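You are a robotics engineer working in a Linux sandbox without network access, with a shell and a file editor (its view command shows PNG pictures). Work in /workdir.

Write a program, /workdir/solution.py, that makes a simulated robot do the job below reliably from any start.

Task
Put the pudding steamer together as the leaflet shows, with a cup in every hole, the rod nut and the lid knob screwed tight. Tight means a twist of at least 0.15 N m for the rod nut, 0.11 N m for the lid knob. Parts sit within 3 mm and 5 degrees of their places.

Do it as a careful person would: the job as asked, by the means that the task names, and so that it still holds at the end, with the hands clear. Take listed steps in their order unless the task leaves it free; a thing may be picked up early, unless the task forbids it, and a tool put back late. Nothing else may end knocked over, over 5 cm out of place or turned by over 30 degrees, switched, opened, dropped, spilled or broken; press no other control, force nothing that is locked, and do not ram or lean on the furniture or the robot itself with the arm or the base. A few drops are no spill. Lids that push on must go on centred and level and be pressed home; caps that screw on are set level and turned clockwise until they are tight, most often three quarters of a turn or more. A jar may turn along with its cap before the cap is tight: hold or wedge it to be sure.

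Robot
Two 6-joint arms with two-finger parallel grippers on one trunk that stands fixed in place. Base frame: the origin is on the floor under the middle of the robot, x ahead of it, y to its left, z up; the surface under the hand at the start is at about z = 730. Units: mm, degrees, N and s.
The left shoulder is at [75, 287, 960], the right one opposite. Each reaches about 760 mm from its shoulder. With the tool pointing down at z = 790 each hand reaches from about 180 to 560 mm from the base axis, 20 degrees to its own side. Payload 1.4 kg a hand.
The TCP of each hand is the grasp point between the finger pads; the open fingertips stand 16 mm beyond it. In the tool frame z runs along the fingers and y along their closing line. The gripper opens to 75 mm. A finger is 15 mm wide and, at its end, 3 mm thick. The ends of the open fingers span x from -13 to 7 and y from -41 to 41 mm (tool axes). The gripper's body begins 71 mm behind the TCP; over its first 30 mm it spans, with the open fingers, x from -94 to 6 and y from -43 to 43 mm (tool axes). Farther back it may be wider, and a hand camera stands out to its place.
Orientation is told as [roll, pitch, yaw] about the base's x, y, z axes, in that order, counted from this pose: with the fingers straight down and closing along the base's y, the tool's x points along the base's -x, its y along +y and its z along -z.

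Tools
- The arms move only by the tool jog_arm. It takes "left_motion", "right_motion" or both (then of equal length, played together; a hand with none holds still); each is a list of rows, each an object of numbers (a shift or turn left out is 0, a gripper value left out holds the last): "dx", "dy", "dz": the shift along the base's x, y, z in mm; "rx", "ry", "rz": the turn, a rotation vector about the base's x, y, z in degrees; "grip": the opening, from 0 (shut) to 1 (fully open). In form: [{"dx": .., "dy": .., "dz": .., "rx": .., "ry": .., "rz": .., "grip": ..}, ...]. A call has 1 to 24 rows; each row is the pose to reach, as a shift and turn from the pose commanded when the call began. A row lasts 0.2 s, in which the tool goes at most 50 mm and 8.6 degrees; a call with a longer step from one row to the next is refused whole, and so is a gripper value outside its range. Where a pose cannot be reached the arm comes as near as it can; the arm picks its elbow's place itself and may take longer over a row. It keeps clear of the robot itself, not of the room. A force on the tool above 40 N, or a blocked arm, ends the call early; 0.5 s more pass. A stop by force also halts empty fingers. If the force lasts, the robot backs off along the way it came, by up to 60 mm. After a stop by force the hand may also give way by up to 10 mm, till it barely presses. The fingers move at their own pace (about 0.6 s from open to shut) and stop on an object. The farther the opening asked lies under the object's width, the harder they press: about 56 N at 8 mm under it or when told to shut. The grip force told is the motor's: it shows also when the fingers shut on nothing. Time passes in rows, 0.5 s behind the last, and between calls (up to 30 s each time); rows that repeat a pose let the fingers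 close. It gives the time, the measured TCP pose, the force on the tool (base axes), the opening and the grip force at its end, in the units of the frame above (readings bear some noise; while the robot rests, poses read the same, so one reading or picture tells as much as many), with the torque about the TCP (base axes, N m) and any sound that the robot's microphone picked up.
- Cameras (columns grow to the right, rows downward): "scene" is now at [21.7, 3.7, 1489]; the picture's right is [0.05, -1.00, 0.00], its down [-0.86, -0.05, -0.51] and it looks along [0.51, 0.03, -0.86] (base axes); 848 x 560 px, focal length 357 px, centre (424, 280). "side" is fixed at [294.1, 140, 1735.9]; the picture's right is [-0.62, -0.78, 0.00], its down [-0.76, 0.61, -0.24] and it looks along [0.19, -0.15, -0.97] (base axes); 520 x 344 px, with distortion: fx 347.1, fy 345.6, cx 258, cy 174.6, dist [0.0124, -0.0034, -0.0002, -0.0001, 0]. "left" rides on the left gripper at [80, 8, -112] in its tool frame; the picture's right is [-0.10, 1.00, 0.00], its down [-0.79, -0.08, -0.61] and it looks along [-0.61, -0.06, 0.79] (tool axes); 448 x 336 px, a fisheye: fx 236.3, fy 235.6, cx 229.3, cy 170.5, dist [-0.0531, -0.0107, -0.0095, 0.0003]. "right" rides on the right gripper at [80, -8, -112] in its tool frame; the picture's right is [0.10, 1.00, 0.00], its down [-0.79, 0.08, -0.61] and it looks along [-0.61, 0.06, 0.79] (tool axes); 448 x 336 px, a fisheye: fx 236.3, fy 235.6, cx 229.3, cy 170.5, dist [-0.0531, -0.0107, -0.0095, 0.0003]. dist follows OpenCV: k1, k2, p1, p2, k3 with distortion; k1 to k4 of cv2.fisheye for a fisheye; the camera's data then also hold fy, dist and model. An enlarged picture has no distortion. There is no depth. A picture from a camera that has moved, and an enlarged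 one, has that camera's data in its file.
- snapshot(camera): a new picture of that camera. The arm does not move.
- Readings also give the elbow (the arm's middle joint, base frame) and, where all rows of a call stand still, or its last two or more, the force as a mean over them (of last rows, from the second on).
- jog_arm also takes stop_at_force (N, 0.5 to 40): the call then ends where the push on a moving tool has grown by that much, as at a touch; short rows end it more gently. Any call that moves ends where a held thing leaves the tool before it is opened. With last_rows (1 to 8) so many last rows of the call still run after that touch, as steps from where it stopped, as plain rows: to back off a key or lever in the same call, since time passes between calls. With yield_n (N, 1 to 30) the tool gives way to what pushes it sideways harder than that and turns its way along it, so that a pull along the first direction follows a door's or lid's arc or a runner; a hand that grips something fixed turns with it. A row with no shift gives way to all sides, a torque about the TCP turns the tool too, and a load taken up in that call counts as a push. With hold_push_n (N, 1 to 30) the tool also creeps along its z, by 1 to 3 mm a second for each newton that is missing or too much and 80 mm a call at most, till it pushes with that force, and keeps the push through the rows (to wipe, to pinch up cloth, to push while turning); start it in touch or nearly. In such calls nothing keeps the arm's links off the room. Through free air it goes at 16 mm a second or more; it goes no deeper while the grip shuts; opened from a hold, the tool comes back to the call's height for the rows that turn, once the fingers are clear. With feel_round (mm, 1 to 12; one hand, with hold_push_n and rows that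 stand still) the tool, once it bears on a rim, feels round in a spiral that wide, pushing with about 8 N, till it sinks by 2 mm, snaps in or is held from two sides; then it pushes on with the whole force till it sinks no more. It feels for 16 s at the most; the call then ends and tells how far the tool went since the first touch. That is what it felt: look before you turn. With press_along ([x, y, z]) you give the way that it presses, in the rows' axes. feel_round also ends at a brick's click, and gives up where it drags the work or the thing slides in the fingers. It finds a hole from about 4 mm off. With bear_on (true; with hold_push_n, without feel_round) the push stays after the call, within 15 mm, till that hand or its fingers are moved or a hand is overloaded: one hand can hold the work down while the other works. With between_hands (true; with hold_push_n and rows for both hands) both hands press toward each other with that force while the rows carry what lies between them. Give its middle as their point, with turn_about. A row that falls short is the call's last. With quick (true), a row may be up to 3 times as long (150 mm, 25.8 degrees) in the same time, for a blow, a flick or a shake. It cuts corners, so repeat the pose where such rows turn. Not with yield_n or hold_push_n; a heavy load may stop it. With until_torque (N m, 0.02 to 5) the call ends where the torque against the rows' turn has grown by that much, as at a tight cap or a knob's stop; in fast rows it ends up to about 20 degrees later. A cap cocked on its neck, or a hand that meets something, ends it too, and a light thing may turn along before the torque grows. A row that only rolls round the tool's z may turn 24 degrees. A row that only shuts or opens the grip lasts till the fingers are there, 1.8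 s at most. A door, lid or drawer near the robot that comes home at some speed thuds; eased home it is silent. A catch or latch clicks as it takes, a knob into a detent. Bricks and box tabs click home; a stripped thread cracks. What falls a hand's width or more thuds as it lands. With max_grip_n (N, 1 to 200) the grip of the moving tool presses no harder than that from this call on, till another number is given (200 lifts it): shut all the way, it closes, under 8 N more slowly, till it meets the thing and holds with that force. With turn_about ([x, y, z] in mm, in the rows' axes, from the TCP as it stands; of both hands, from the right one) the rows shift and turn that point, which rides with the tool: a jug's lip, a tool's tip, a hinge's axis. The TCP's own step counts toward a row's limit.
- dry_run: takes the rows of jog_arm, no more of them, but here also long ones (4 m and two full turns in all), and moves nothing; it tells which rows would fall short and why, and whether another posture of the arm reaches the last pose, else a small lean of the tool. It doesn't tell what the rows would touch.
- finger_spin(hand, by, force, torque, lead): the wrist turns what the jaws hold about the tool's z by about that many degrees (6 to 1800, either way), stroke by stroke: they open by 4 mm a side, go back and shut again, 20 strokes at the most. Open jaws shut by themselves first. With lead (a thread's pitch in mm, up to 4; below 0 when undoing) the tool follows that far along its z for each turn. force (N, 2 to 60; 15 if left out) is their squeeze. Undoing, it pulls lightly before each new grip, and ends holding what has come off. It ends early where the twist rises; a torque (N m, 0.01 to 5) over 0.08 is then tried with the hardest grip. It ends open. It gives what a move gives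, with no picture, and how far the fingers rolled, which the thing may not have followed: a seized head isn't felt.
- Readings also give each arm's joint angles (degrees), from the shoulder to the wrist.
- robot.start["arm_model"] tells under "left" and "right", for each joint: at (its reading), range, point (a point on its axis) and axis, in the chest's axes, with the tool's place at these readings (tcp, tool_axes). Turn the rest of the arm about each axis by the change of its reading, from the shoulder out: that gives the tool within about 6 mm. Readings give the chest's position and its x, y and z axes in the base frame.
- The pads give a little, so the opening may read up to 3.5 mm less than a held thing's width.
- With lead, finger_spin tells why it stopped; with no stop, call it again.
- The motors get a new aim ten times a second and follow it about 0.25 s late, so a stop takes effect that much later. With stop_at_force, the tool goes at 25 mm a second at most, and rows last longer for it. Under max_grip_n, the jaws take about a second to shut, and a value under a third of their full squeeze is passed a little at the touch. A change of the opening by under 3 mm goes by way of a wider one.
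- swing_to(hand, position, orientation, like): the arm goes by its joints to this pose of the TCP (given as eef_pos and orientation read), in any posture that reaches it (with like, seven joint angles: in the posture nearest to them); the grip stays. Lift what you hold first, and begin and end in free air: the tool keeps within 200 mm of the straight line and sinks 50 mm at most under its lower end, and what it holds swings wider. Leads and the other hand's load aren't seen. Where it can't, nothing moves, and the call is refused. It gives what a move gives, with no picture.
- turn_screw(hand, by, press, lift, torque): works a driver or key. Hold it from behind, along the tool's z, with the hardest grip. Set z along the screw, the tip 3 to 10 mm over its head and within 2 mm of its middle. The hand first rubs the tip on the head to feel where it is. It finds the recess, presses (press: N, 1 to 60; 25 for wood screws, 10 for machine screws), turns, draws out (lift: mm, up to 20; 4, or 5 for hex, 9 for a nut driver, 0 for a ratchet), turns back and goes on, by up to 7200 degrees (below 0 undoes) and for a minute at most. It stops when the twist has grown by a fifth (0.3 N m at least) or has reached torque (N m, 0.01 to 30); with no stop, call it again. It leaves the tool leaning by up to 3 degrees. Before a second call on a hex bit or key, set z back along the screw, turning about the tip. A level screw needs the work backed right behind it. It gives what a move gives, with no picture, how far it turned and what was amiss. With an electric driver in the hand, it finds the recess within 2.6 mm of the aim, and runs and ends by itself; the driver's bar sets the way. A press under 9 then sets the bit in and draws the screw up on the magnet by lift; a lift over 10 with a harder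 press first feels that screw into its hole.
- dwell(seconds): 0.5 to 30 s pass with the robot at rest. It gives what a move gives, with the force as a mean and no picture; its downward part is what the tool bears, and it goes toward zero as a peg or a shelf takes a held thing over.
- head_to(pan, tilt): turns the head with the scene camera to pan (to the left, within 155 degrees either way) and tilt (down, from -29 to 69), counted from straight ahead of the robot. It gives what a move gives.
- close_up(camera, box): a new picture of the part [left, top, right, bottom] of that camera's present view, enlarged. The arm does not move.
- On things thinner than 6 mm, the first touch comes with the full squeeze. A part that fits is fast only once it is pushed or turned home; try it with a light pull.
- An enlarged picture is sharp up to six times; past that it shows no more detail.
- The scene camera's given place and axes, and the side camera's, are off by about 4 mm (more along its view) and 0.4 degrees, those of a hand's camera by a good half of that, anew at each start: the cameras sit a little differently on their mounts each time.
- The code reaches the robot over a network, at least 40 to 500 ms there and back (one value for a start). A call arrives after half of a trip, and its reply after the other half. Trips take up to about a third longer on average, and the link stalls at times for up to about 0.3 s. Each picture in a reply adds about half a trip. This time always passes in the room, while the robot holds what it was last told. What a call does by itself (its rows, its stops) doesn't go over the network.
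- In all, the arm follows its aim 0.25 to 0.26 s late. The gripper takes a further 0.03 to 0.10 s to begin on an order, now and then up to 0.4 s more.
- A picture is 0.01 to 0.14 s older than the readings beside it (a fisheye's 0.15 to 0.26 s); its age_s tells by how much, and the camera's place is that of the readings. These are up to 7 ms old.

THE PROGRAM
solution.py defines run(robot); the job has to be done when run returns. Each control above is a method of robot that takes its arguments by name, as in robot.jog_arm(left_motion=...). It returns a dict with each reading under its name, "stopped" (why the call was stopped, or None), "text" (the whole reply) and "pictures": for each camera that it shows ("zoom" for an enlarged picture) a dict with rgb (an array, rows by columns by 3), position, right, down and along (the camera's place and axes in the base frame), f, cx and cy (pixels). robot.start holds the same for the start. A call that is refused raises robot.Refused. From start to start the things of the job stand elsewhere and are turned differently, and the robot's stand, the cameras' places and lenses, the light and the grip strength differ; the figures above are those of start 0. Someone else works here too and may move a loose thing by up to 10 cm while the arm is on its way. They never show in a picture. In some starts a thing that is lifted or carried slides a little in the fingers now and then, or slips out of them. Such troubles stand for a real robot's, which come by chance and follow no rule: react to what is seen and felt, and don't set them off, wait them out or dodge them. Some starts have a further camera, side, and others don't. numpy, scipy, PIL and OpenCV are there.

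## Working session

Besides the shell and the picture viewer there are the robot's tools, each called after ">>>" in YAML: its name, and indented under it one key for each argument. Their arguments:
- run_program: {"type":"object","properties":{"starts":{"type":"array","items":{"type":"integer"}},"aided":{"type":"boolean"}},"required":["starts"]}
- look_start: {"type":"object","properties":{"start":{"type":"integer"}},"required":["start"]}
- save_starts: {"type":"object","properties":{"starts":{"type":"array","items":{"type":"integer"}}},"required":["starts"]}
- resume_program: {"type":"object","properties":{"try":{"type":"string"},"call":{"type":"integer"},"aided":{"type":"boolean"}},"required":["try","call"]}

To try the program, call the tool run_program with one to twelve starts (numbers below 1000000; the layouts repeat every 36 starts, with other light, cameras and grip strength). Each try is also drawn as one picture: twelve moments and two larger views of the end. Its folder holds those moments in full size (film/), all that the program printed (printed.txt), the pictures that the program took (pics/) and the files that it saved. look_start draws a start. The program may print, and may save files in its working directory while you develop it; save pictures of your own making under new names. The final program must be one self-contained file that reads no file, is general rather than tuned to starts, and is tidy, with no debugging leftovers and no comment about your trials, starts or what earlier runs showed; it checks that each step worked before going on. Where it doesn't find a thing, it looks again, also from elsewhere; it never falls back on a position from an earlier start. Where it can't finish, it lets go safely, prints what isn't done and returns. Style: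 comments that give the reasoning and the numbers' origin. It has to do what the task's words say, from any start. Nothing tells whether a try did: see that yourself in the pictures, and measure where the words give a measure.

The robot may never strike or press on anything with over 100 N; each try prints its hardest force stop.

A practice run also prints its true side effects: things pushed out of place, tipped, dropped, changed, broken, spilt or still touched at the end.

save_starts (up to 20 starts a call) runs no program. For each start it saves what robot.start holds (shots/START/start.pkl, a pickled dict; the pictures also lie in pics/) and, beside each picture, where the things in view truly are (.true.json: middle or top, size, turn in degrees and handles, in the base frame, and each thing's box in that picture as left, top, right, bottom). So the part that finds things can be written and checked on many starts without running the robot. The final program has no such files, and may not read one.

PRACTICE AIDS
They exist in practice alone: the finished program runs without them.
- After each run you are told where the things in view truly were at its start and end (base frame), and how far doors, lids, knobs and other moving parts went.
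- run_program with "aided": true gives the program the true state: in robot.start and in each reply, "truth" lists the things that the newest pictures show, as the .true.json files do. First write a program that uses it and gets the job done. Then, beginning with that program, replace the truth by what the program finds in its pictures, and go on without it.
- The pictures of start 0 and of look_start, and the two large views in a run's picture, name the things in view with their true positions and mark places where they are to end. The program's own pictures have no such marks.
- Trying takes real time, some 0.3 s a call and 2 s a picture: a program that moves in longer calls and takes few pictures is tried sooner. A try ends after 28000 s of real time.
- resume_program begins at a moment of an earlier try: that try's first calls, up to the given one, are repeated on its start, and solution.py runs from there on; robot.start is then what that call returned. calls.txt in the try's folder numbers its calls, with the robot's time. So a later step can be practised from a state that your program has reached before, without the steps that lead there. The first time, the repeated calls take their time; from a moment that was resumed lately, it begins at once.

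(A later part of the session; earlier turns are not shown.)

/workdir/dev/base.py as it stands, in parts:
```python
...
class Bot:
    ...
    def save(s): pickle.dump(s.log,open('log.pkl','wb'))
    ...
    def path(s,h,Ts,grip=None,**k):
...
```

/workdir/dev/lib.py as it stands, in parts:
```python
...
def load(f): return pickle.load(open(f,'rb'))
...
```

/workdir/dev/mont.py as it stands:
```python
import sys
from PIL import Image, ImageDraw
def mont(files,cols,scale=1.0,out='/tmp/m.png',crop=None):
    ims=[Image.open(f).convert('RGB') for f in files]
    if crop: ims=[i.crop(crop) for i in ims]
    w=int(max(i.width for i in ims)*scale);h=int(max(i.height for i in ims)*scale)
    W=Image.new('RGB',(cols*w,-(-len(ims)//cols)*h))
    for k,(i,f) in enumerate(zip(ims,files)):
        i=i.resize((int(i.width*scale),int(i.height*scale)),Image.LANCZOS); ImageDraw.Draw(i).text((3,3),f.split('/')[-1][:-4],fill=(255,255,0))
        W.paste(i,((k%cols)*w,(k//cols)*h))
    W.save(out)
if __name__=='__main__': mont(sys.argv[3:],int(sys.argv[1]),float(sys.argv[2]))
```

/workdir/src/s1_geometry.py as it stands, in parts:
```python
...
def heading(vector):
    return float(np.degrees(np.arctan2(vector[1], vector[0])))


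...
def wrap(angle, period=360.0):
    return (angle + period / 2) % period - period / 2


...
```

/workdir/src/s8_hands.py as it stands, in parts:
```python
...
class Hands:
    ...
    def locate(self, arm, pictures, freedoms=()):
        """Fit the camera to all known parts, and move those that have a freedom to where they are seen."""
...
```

```bash
cd /workdir/runs; show(){ awk -v a=$2 -v b=$3 '$1>=a && $1<=b' $1/log.txt | cut -c1-${4:-210}; }; show 029_start10 552 608 200
```

```text
 552     slide= tighten [498.0 -118.5 848.1] miss [-0.4 -0.0 0.8 0.0 0.2 0.1] F [-0.7 -0.9 18.3] Tz 0.04 w 23.40
 553     follow tighten press 20 miss [0.4 -0.8 0.8 -0.1 0.1 0.4] F [-0.7 -0.7 17.3] Tz 0.02 w 23.40
 554     follow tighten press 20 miss [0.4 -1.2 0.6 -0.1 -0.2 0.2] F [0.3 0.3 20.0] Tz 0.04 w 23.40
 555     follow tighten press 20 miss [0.4 -1.0 0.3 -0.4 -0.1 0.3] F [-0.7 -0.1 19.2] Tz 0.05 w 23.40
 556     follow tighten press 20 miss [0.5 -1.2 0.1 -0.5 -0.2 0.1] F [-0.3 0.3 18.9] Tz 0.08 w 23.40
 557     follow tighten press 20 miss [0.6 -1.7 -0.1 -0.7 -0.4 0.2] F [0.1 -0.4 19.0] Tz 0.05 w 23.40
 558     follow tighten press 20 miss [0.7 -1.9 -0.1 -0.8 -0.4 0.2] F [0.7 -0.1 18.9] Tz 0.06 w 23.40
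 559     follow tighten press 20 miss [0.2 -0.4 -0.4 -0.9 -0.3 0.3] F [-0.7 -0.9 18.5] Tz 0.07 w 23.40
 560     follow tighten press 20 miss [1.0 -2.5 -0.2 -1.0 -0.4 0.5] F [-0.2 1.3 18.2] Tz 0.06 w 23.40
 561     follow tighten press 20 miss [1.1 -2.7 -0.2 -1.1 -0.4 0.5] F [-0.5 0.5 18.5] Tz 0.03 w 23.10
 562     follow tighten press 20 miss [1.2 -3.1 -0.3 -1.1 -0.5 0.3] F [1.2 1.3 19.6] Tz 0.05 w 23.10
 563     follow tighten press 20 miss [1.0 -3.1 -0.4 -1.4 -0.6 0.5] F [0.7 0.7 19.5] Tz 0.02 w 23.10
 564     follow tighten press 20 miss [1.2 -3.5 -0.6 -1.5 -0.6 0.3] F [1.3 0.4 19.5] Tz 0.04 w 23.10
 565     follow tighten press 20 miss [1.1 -3.1 -0.4 -1.6 -0.5 1.0] F [2.5 0.0 18.9] Tz 0.17 w 23.10
 566     follow tighten press 20 miss [0.7 -4.3 -0.6 -1.8 -0.5 1.7] F [1.4 -0.9 19.9] Tz 0.19 w 23.10
 566   tighten= -70 0.11
 567   slide= screw [497.6 -117.5 847.6] miss [1.8 -2.0 3.0 -1.2 -0.5 0.2] F [-1.4 0.6 -1.6] Tz 0.09 w 23.10
 568   grip= 37.50 F [-0.9 0.1 0.2] Tz 0.02 w 37.30
 570   follow screw press 0 miss [0.6 -0.1 2.9 0.1 -0.1 -0.0] F [1.4 -0.2 -0.2] Tz -0.01 w 37.30
 573   * 0573_130_locate cam [0.0 0.1 0.2 -0.1 -0.0 0.0] boar:33:1.00 pan:54:0.85 foot:27:0.85 flat:130:0.81 cup:112:0.79 cup:59:0.85 cup:107:0.84 nut:136:0.84 foot[1.8 -0.2 0.0 0.0 0.0 2.0] cup[2.5 1
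 573   look_at= nut[499.8 -118.1 835.8]l0 e[6.8 2.9 -0.2]t0 over seat [0.0 0.0 0.9]
 574   slide= screw [499.8 -118.6 848.0] miss [0.6 0.1 3.6 0.3 0.1 -0.2] F [-0.2 0.2 0.4] Tz -0.04 w 37.30
 575   grip= 0 200 F [0.2 -0.3 0.2] Tz -0.02 w 23.80
 575   tighten 70 23 0.15
 576     slide= tighten [499.8 -118.6 848.0] miss [-0.8 -0.0 -0.2 -0.1 0.6 0.0] F [-1.4 -0.5 22.6] Tz 0.06 w 23.80
 577     follow tighten press 23 miss [-0.7 -1.1 -0.3 -0.2 0.3 2.0] F [-1.3 -0.2 22.0] Tz 0.26 w 23.80
 578     follow tighten press 23 miss [-1.8 -0.6 -0.2 -0.4 0.3 2.0] F [-0.2 -0.1 21.9] Tz 0.24 w 23.80
 579     follow tighten press 23 miss [-1.9 -0.1 -0.3 -0.6 0.3 2.3] F [0.5 0.1 23.3] Tz 0.22 w 23.80
 580     follow tighten press 23 miss [-2.0 -0.4 -0.5 -0.7 0.3 2.4] F [-0.3 0.6 22.7] Tz 0.28 w 23.80
 580   tighten= 30 0.25
 581   slide= screw [499.4 -118.5 847.5] miss [0.5 0.3 3.1 -0.2 0.2 0.3] F [-3.2 -1.3 0.5] Tz -0.02 w 23.80
 582   grip= 37.50 F [1.4 0.2 0.0] Tz 0.03 w 37.60
 583   follow screw press 0 miss [0.5 0.5 3.1 0.1 -0.0 -0.2] F [0.8 0.8 0.3] Tz 0.01 w 37.60
 586   * 0586_131_locate cam [-0.1 -0.1 -0.1 0.0 -0.0 0.0] boar:33:0.97 pan:56:0.80 foot:27:1.00 cup:16:0.56 flat:140:0.83 cup:128:0.62 cup:42:0.64 cup:93:0.70 nut:136:0.85 foot[-1.2 0.4 0.0 0.0 0.0 7
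 586   look_at= nut[498.6 -117.6 836.0]l0 e[6.6 2.4 -0.0]t0 over seat [0.0 0.0 1.0]
 587   slide= screw [498.6 -118.2 888.2] miss [0.7 0.9 1.9 0.1 0.2 -0.0] F [0.1 0.5 -0.7] Tz -0.02 w 37.60
 587 ===== seat 10 lid clock 946 real 1431
 587 shift_stack [0.0 0.0 0.0]
 588   travel= r10/0 [498.1 -117.8 881.9] miss [0.3 -0.3 1.1 0.1 -0.1 -0.1]
 590   * 0590_132_locate cam [0.1 -0.3 -0.4 0.3 -0.0 0.1] boar:24:0.96 pan:89:0.88 foot:29:0.79 cup:9:0.30 lid:142:0.69 flat:164:0.90 cup:143:0.69 cup:113:0.64 cup:141:0.66 nut:128:0.84 pan[0.5 -0.7 0
 590   look_at= nut[499.3 -118.7 835.1]l0 e[7.3 1.3 -0.9]t0 over seat [0.0 0.0 0.1]
 592   land= approach miss [0.8 -1.2 -0.1 -0.2 -0.1 0.1] F [-1.1 -0.4 -0.1] Tz -0.01 w 40.60
 593   slide= approach [498.7 -118.9 847.3] miss [0.2 -0.5 -1.8 0.0 0.1 0.0] F [-1.2 -0.3 -0.1] Tz -0.01 w 40.60
 595   * 0595_133_locate cam [0.4 -0.5 0.2 -0.0 -0.0 0.0] boar:20:0.95 pan:89:0.78 foot:28:0.96 cup:13:0.38 lid:131:0.69 flat:172:0.90 cup:116:0.73 cup:70:0.61 cup:129:0.72 nut:134:0.81 foot[0.1 0.1 0
 595   look_at= nut[499.4 -118.6 835.0]l0 e[7.4 1.4 -1.0]t0 over seat [0.0 0.0 0.0]
 596   grip= 0 25 F [-5.1 -1.1 -0.5] Tz 0.05 w 24.10
 598   * 0598_134_locate cam [0.5 -0.6 0.2 0.1 0.1 -0.1] boar:30:0.90 pan:176:0.90 foot:50:0.98 cup:28:0.54 lid:196:0.77 flat:262:0.90 cup:150:0.87 cup:106:0.74 cup:238:0.78 nut:92:0.83 foot[0.1 -0.3 
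 602   land= shift_stack miss [-0.0 0.2 0.0 -0.1 -0.1 -0.0] F [0.3 0.5 -3.3] Tz 0.00 w 24.10
 603   slide= shift_stack [496.5 -117.0 843.8] miss [-0.7 0.1 2.8 -0.1 -0.0 -0.0] F [-0.1 0.7 -1.2] Tz -0.03 w 24.10
 604   slide= shift_stack [495.8 -116.9 846.7] miss [-1.1 -0.0 0.3 -0.0 0.2 0.0] F [0.8 -0.9 -2.5] Tz -0.01 w 24.10
 605   grip= 35.50 F [0.5 -0.6 -0.6] Tz -0.01 w 35.00
 606   slide= shift_stack [496.5 -117.0 880.8] miss [3.8 1.8 11.6 0.5 -1.3 0.0] F [1.8 1.4 -0.3] Tz -0.02 w 35.00
 608   * 0608_135_locate cam [0.2 0.2 -0.2 -0.0 0.1 0.0] boar:34:1.00 pan:182:0.91 foot:50:0.74 lid:144:0.78 flat:286:0.94 cup:216:0.69 cup:168:0.67 cup:248:0.75 nut:124:0.88 foot[-1.8 -0.7 0.0 0.0 0.
 608 shift_stack= pan[496.5 -117.9 764.6]l0 e[6.5 1.1 -0.4]t0; foot[495.1 -118.2 791.1]l0 e[8.1 0.8 0.1]t0
 608 ===== seat 10 lid clock 973 real 1461
 608 pick lid [508.2 84.3 790.0] lean 0.00 r30/-0 cost 7.57
```

```bash
cd /workdir/dev; cat > hist2.py <<'E'
from lib import *
import glob
for r in sys.argv[1:]:
    print(r); last={}; row=[]
    marks={int(l.split()[0]):l.split('=====')[1].split('clock')[0].strip() for l in open(f'/workdir/runs/{r}/log.txt') if '=====' in l}
    for f in sorted(glob.glob(f'/workdir/runs/{r}/0*locate.pkl')):
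        c=int(f.split('/')[-1][:4]); d=load(f); T={t['name']:t for t in d['truth'] or []}; m=marks[max(k for k in marks if k<c)]; P={p[0]:p[2] for p in d['parts']}
        if 'knob' in m: break
        if 'flat tier' in P and 'footed tier' in P and P['flat tier'][2,3]>800:
            if m!=last.get('m'): row.append(f'[{m[5:]}]'); last['m']=m
            a,b=(heading(P[n][:3,0]) for n in ('footed tier','flat tier'))
            row.append(f"{wrap(b-a,120):.1f}"+(f"({wrap(T['flat tier']['yaw']-T['footed tier']['yaw'],120):.0f})" if 'flat tier' in T and 'footed tier' in T else ''))
    print('  '+' '.join(row))
E
python hist2.py 029_start6 029_start8 029_start10 029_start1; cd ../runs; for r in 029_start6 029_start8 029_start10 029_start1; do grep -E 'follow tighten|tighten=' $r/log.txt | sed -E 's/.*miss \[.* (-?[0-9.]+)\] F \[.* (-?[0-9.]+)\] Tz (-?[0-9.]+).*/\3/; s/.*tighten=.*/|/' | tr '\n' ' '; echo; done; python - <<'E'
import sys; sys.path.insert(0,'/workdir/dev')
from lib import *
import glob
print([t for t in load(sorted(glob.glob('/workdir/runs/029_start1/0*locate.pkl'))[-1])['truth'] if 'knob' in t['name']])
E
```

```text
029_start6
  [5 flat tier] -0.1(0) [6 cup] -3.6(0) -4.7(0) -6.8(0) -7.7(0) -0.1(0) -0.2(0) -3.3(-3) [7 cup] -2.1(-3) -3.3(-3) -3.6(-3) -3.6(-3) -3.0(-2) [8 cup] 3.6(-2) 0.7(-2) -1.3(-2) -1.9(-2) -1.9(-3) [9 nut] -1.0(-3) -2.9(-3) -2.9(-3) -3.6(-3) -0.0(-3) 4.0(-3) 7.7(-3) 6.5(-3) 7.2(-3) 6.7(-2) 7.0(-3) 6.6(-3) 7.5(-3) 6.9(-3) 7.2(-3) 7.6(-3) 7.0(-3) 7.4(-3) 7.6(-3) 6.9(-3) 7.1(-3) 3.5(-4) -1.2(-4) [10 lid] 7.0(-4) 11.4(-4) 16.9(-5) 17.0(-4) 9.1(-4) 10.9(-4)
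029_start8
  [5 flat tier] 0.7(1) [6 cup] 1.1(1) 1.1(1) 0.6(1) 0.6(1) 0.8(1) 0.7(1) -1.4(-1) [7 cup] 0.4(-1) -0.2(-1) -1.2(-1) -1.3(-1) -1.3(-1) [8 cup] -5.1(-1) -5.8(-1) -5.4(-1) -3.2(-1) 0.9(-1) -1.0(-1) -1.4(-1) -1.4(-1) -0.3(0) [9 nut] 3.2(0) 1.4(0) 0.3(0) -0.2(0) -1.5(0) -0.5(0) -0.0(0) 0.2(0) 0.4(0) 0.4(0) -0.0(0) -0.3(0) 0.3(0) 0.1(0) -0.2(0) 0.4(0) 0.1(0) -0.3(0) -0.3(0) -0.2(0) -0.1(0) -0.2(0) 0.2(0) -0.1(0) -0.1(0) -0.8(0) -1.9(-2) [10 lid] -1.4(-2) -1.7(-2) -1.6(-2) 0.7(-1) 0.7(-1) 0.7(-1) 0.7(-1) 0.7(-1) 0.7(-1) 0.7(-1)
029_start10
  [5 flat tier] 0.4(0) [6 cup] -0.7(0) -0.8(0) -0.0(0) 0.1(0) 0.5(0) [7 cup] 0.4(0) 0.4(0) 0.2(0) 0.4(0) -0.1(0) [8 cup] -0.3(0) -0.3(0) 0.2(0) 0.1(0) 0.4(0) [9 nut] 0.1(0) 0.2(0) 0.6(0) -0.5(0) 1.2(0) 1.4(0) 1.4(0) 1.9(0) -1.1(0) -1.0(0) 5.8(0) 8.0(0) 8.1(0) 7.4(0) 7.7(0) 7.0(0) 7.0(0) 6.5(0) 6.4(1) 6.1(0) 6.1(0) 5.8(1) 5.6(1) 5.6(0) 5.3(0) 4.7(1) 4.5(0) 4.2(1) 3.9(0) 8.1(0) 3.7(-1) [10 lid] 10.4(-1) 13.0(-1) 9.5(-2) 12.5(-1) 12.5(-1) 12.5(-1) 14.6(-1) 14.2(-1) 14.2(-1) 14.2(-1)
029_start1
  [5 flat tier] -0.1(0) [6 cup] -0.8(0) 1.6(0) -0.1(0) -0.2(0) -2.6(-3) [7 cup] -10.1(-3) -12.4(-3) -2.9(-3) -2.3(-3) -1.6(-2) [8 cup] -1.3(-2) -1.3(-2) -2.2(-2) -2.2(-2) -1.2(-1) [9 nut] -1.6(-1) -1.6(-1) -1.6(-1) -1.5(-1) -2.6(-1) -11.8(-1) -11.4(-1) -14.5(-1) -16.3(-2) -19.4(-1) -21.3(-1) -23.4(-1) -25.0(-1) -26.5(-1) -27.6(-1) -28.8(-1) -30.2(-1) -32.9(-1) -33.4(-2) -33.5(-1) -33.9(-1) -35.1(-2) -35.5(-3) [10 lid] -27.1(-3) -26.0(-3) -24.8(-3) -23.1(-3) -21.4(-3) -19.5(-3) -15.6(-3) -16.7(-3) -16.6(-3) -16.6(-3) -17.5(-3) -18.1(-3) -18.1(-3) -18.1(-3)
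0.12 0.21 0.21 0.21 0.19 | 
0.05 0.08 0.14 0.31 0.16 0.20 | 0.06 0.01 0.01 0.05 0.01 -0.01 0.02 0.02 0.03 0.04 0.03 0.00 | 0.04 0.03 0.11 0.13 0.25 0.19 | 
0.02 0.04 0.05 0.08 0.05 0.06 0.07 0.06 0.03 0.05 0.02 0.04 0.17 0.19 | 0.26 0.24 0.22 0.28 | 0.07 0.03 0.04 0.06 0.02 0.00 0.02 0.03 0.03 0.05 0.02 0.04 0.04 0.00 | 0.03 0.03 0.04 0.03 0.04 0.05 0.01 0.02 0.11 0.17 0.21 0.24 | 
0.03 0.07 0.00 0.03 0.03 0.02 0.02 0.06 0.02 0.02 0.05 0.04 0.07 0.16 | 0.28 0.16 0.52 | 0.01 0.02 0.04 0.02 0.01 0.02 0.03 0.02 0.02 0.01 0.04 0.04 0.02 0.02 | 0.04 0.01 0.01 0.03 0.08 0.02 0.04 0.03 0.02 0.09 0.12 0.15 0.28 | 
[{'name': 'lid knob', 'centre': [451.0, -103.0, 878.0], 'size': [32.0, 32.0, 28.0], 'yaw': -87.0, 'tilt': 0, 'foot_top_z': [864.0, 892.0]}]
```

```bash
cd /workdir; rm -f /tmp/m.png; ls runs/00[2-4]*/pics | head -40 | tr '\n' ' '; ls pics | head -30
```

```text
runs/002_start0/pics: 000_left.json 000_left.png 000_right.json 000_right.png 000_scene.json 000_scene.png 000_side.json 000_side.png 003_scene.json 003_scene.png 004_zoom.json 004_zoom.png 005_zoom.json 005_zoom.png 006_zoom.json 006_zoom.png 007_zoom.json 007_zoom.png 008_zoom.json 008_zoom.png  runs/003_start0/pics: 000_left.json 000_left.png 000_right.json 000_right.png 000_scene.json 000_scene.png 000_side.json 000_side.png 005_scene.json 005_scene.png 006_zoom.json 006_zoom.png 007_zoom.json 007_zoom.png 008_zoom.json 008_zoom.png 009_zoom.json 
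```

```bash
cd /workdir; python dev/mont.py 4 0.45 runs/002_start0/pics/00[4-8]_zoom.png runs/003_start0/pics/00[6-9]_zoom.png runs/003_start0/pics/01[0-2]_zoom.png 2>&1 | tail -1
```

```text
(no output)
```

View /tmp/m.png

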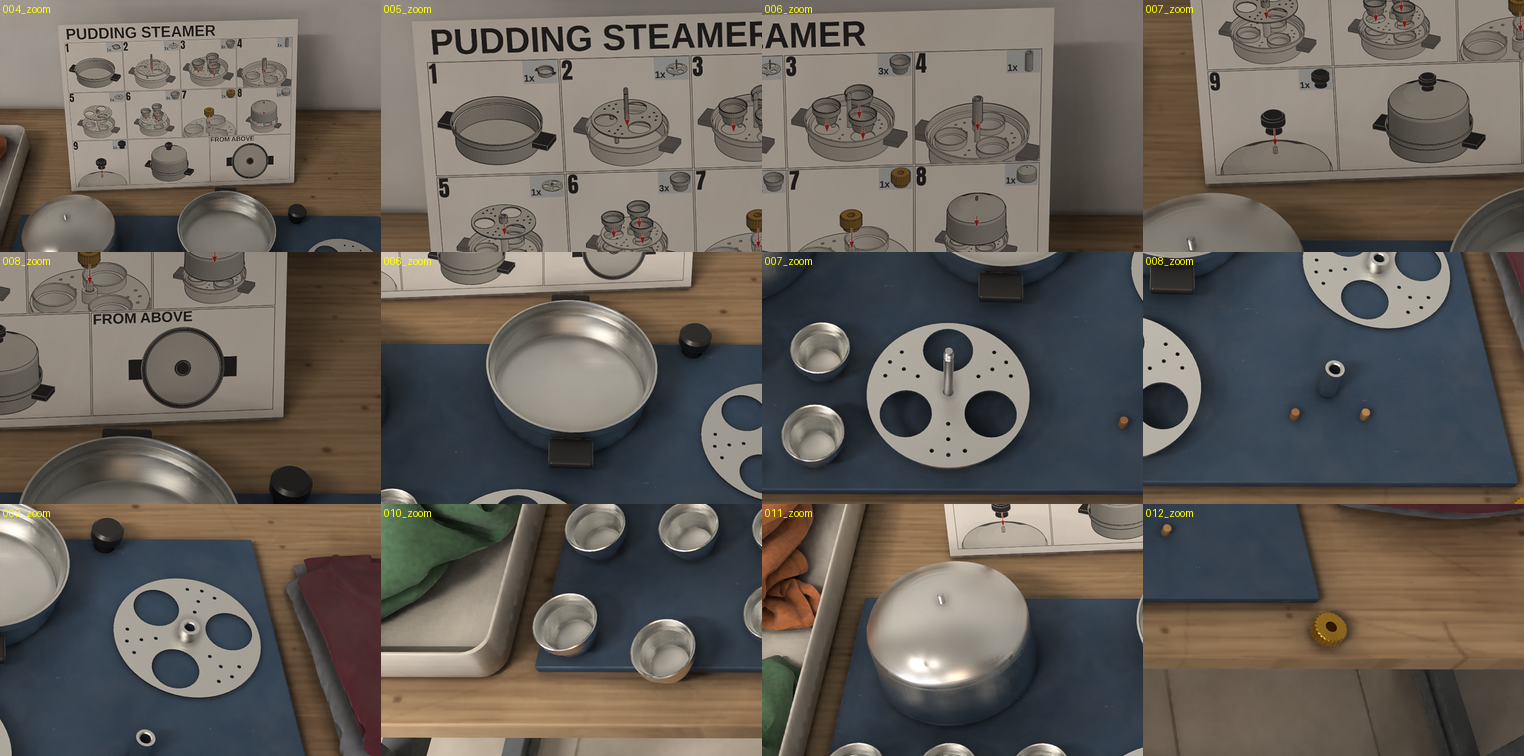

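```bash
cd /workdir; rm -f /tmp/m.png; python - <<'E'
from PIL import Image
a=Image.open('runs/002_start0/pics/005_zoom.png').convert('RGB'); b=Image.open('runs/002_start0/pics/006_zoom.png').convert('RGB'); c=Image.open('runs/002_start0/pics/007_zoom.png').convert('RGB')
W=Image.new('RGB',(1500,1000))
W.paste(a.crop((90,110,690,390)).resize((1200,560),Image.LANCZOS).crop((0,0,1200,520)),(0,0))
W.paste(b.crop((30,100,630,380)).resize((1200,560),Image.LANCZOS).crop((0,40,1200,520)),(0,520))
W.paste(c.crop((90,0,330,160)).resize((300,200),Image.LANCZOS),(1200,0)); W.paste(a.crop((120,400,400,560)).resize((300,171),Image.LANCZOS),(1200,220)); W.paste(a.crop((420,400,700,560)).resize((300,171),Image.LANCZOS),(1200,420))
W.save('/tmp/m.png')
E
```

```text
(no output)
```

View /tmp/m.png

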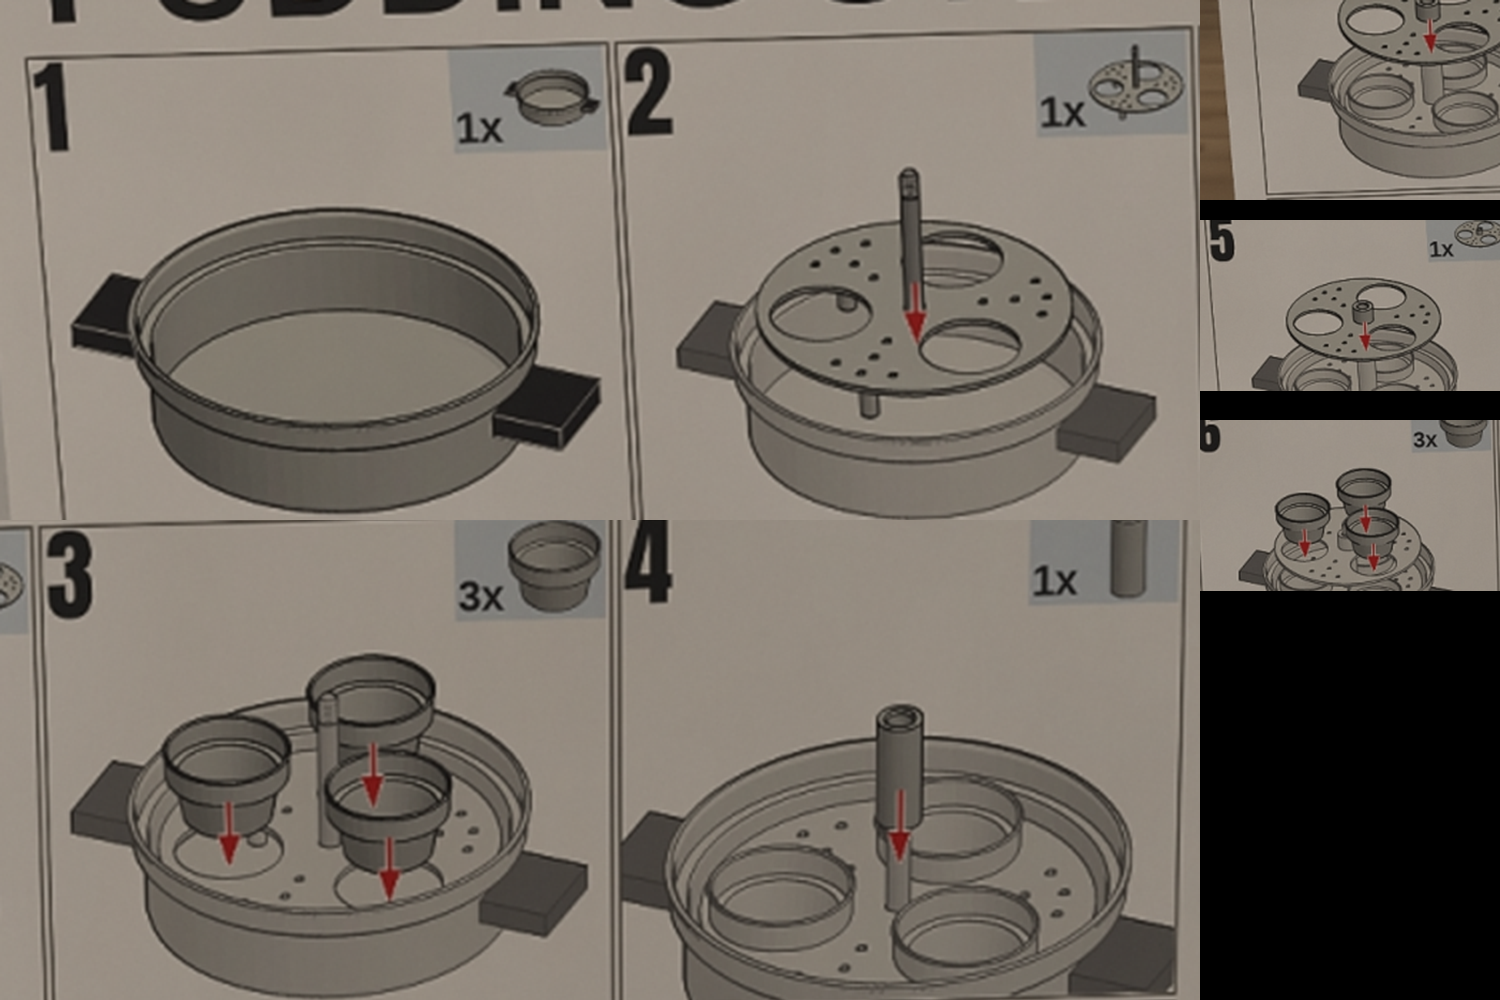

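```bash
cd /workdir/runs; show(){ awk -v a=$2 -v b=$3 '$1>=a && $1<=b' $1/log.txt | cut -c1-${4:-210}; }; show 029_start6 268 283 150 | grep -v '\*'; show 029_start1 250 265 150| grep -v '\*'; for r in 029*; do grep -h 'pass_gate=' $r/log.txt | sed 's/.*=//' | tr '\n' ' '; echo; done;  grep -h 'look_at= cup' 029*/log.txt | wc -l; grep -h -B1 'put=' 029*/log.txt | grep look_at | sed -E 's/.*look_at= (...)[a-z]*\[.*\]l([0-9]+).*t([0-9]+)/\1\2\/\3/' | tr '\n' ' '
```

```text
 268   travel= l20/0 [497.9 6.8 893.3] miss [-0.0 1.3 -2.5 0.4 0.4 0.2]
 269   land= put miss [-0.3 0.1 -2.1 0.1 0.2 0.1] F [-0.2 -0.6 0.4] Tz -0.03 w 47.40
 272   land= put miss [-0.9 0.6 -2.7 0.5 0.5 -0.1] F [0.7 -0.7 0.0] Tz 0.02 w 47.40
 274   pass_gate 20 2 False
 276     land= pass_gate miss [0.3 0.2 -0.6 0.0 -0.0 0.0] F [1.6 -0.3 -0.2] Tz 0.03 w 47.40
 277     slide= pass_gate [498.4 -0.3 846.9] miss [0.6 0.5 0.3 -0.0 -0.3 0.1] F [1.0 -0.7 -0.4] Tz 0.01 w 47.40
 277   pass_gate= [0.0 0.0 0.0]
 278   slide= put [498.4 -0.3 832.9] miss [1.6 -0.0 3.7 -0.0 -0.4 -0.2] F [1.5 -1.3 0.8] Tz 0.01 w 47.40
 279   slide= let_go [500.0 -0.3 836.7] miss [1.7 -0.5 3.1 -0.1 -0.3 -0.1] F [-1.2 0.3 -0.7] Tz -0.01 w 47.40
 280   grip= 58 F [-0.3 -0.5 0.1] Tz 0.01 w 58.50
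 281   slide= let_go [502.1 -1.5 881.5] miss [3.4 -0.5 6.7 -0.3 -0.6 0.0] F [-0.8 0.6 -0.1] Tz 0.02 w 58.50
 283   look_at= cup[503.1 -1.3 808.9]l0 e[0.1 -1.3 -0.1]t0
 283 put= pan[511.4 -39.5 764.6]l0 e[0.4 -1.5 -0.4]t0; cup[502.8 -1.0 808.4]l0 e[-0.2 -1.0 -0.6]t0
 283 ===== seat 7 cup clock 431 real 655
 283 pick cup [462.9 99.6 757.6] lean 0.00 r25/-0 cost 9.88
 250 put cup [468.9 -61.1 792.9]
 251   travel= l25/-15 [466.7 -57.9 893.2] miss [0.0 0.6 0.4 -0.1 -0.2 0.0]
 252   land= put miss [-0.3 0.7 -2.6 0.3 -0.1 0.2] F [0.3 -0.3 -0.5] Tz 0.01 w 48.80
 255   land= put miss [0.2 1.5 -1.0 0.1 0.1 0.2] F [-0.5 0.3 1.2] Tz 0.02 w 48.80
 257   pass_gate 20 2 False
 258     land= pass_gate miss [1.5 -0.1 1.0 -0.3 -0.2 0.2] F [-0.8 0.7 0.6] Tz 0.00 w 48.80
 259     slide= pass_gate [468.3 -59.7 846.2] miss [0.4 0.5 0.1 -0.2 0.0 0.1] F [-2.2 2.1 -0.7] Tz 0.01 w 48.80
 259   pass_gate= [0.0 0.0 0.0]
 260   slide= put [468.3 -59.7 832.2] miss [2.2 -0.2 3.5 -0.4 -0.2 0.1] F [2.8 -1.9 2.7] Tz 0.02 w 48.80
 261   slide= let_go [470.6 -60.0 835.7] miss [0.6 -0.5 0.9 -0.3 0.0 0.0] F [-1.4 0.7 -1.3] Tz 0.03 w 48.80
 262   grip= 58 F [-1.2 0.1 -0.1] Tz 0.03 w 57.70
 263   slide= let_go [471.1 -60.6 876.6] miss [0.9 0.1 0.6 -0.1 -0.2 0.0] F [0.3 -0.2 -0.1] Tz 0.03 w 57.70
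 265   look_at= cup[472.3 -63.6 809.2]l0 e[-0.7 -0.6 0.2]t0
 265 put= pan[457.9 -101.8 764.6]l0 e[0.9 -1.8 -0.4]t0; cup[472.4 -64.0 808.5]l0 e[-0.6 -1.0 -0.5]t0
 265 ===== seat 7 cup clock 390 real 554
 265 pick cup [462.0 211.7 757.6] lean 0.00 l20/0 cost 9.26
 [0.0 0.0 0.0]  [0.0 0.0 0.0]  [0.0 0.0 0.0]  [0.0 0.0 0.0]  [0.0 0.0 0.0]  [0.0 0.0 0.0]  [0.0 0.0 0.0]  [0.0 0.0 0.0]  [0.0 0.0 0.0]  [0.0 0.0 0.0]  [1.6 -0.7 0.0]  [0.0 0.0 0.0]  [-0.5 0.5 0.0]  [-0.2 -0.8 0.0] 
 [0.0 0.0 0.0]  [0.0 0.0 0.0]  [0.0 0.0 0.0]  [0.0 0.0 0.0]  [0.0 0.0 0.0]  [0.0 0.0 0.0]  [0.0 0.0 0.0]  [0.0 0.0 0.0]  [0.0 0.0 0.0]  [0.0 0.0 0.0]  [0.0 0.0 0.0]  [0.0 0.1 0.0]  [0.0 0.0 0.0]  [0.0 0.0 0.0]  [0.3 0.8 0.0] 
 [0.0 0.0 0.0]  [0.0 0.0 0.0]  [0.0 0.0 0.0]  [0.0 0.0 0.0]  [0.0 0.0 0.0]  [-0.4 -0.3 0.0]  [0.0 0.0 0.0]  [0.0 0.0 0.0]  [0.0 0.0 0.0]  [0.0 0.0 0.0]  [-1.6 0.6 0.0] 
 [0.0 0.0 0.0]  [0.0 0.0 0.0]  [0.0 0.0 0.0]  [0.0 0.0 0.0]  [0.6 -1.6 0.0]  [-0.1 -0.1 0.0]  [0.0 0.0 0.0]  [0.0 0.0 0.0]  [0.0 0.0 0.0]  [0.0 0.0 0.0]  [0.1 0.5 0.0]  [0.0 0.0 0.0]  [0.0 0.0 0.0]  [0.3 1.6 0.0] 
82
foo0/0 cup0/0 cup0/0 cup1/0 tub1/0 fla0/0 cup0/0 cup1/0 cup0/0 nut0/0 lid1/0 kno0/0 foo0/0 cup0/0 cup0/0 cup0/0 tub0/0 fla0/0 cup0/0 cup0/0 cup0/0 nut0/0 lid0/0 kno0/0 foo0/0 cup0/0 cup0/0 cup0/0 tub0/0 fla1/0 cup0/0 cup0/0 cup0/0 nut0/0 foo0/0 cup0/0 cup1/0 cup0/0 tub0/0 fla0/0 cup0/0 cup0/0 cup0/0 nut0/0 lid1/0 kno0/0 
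```

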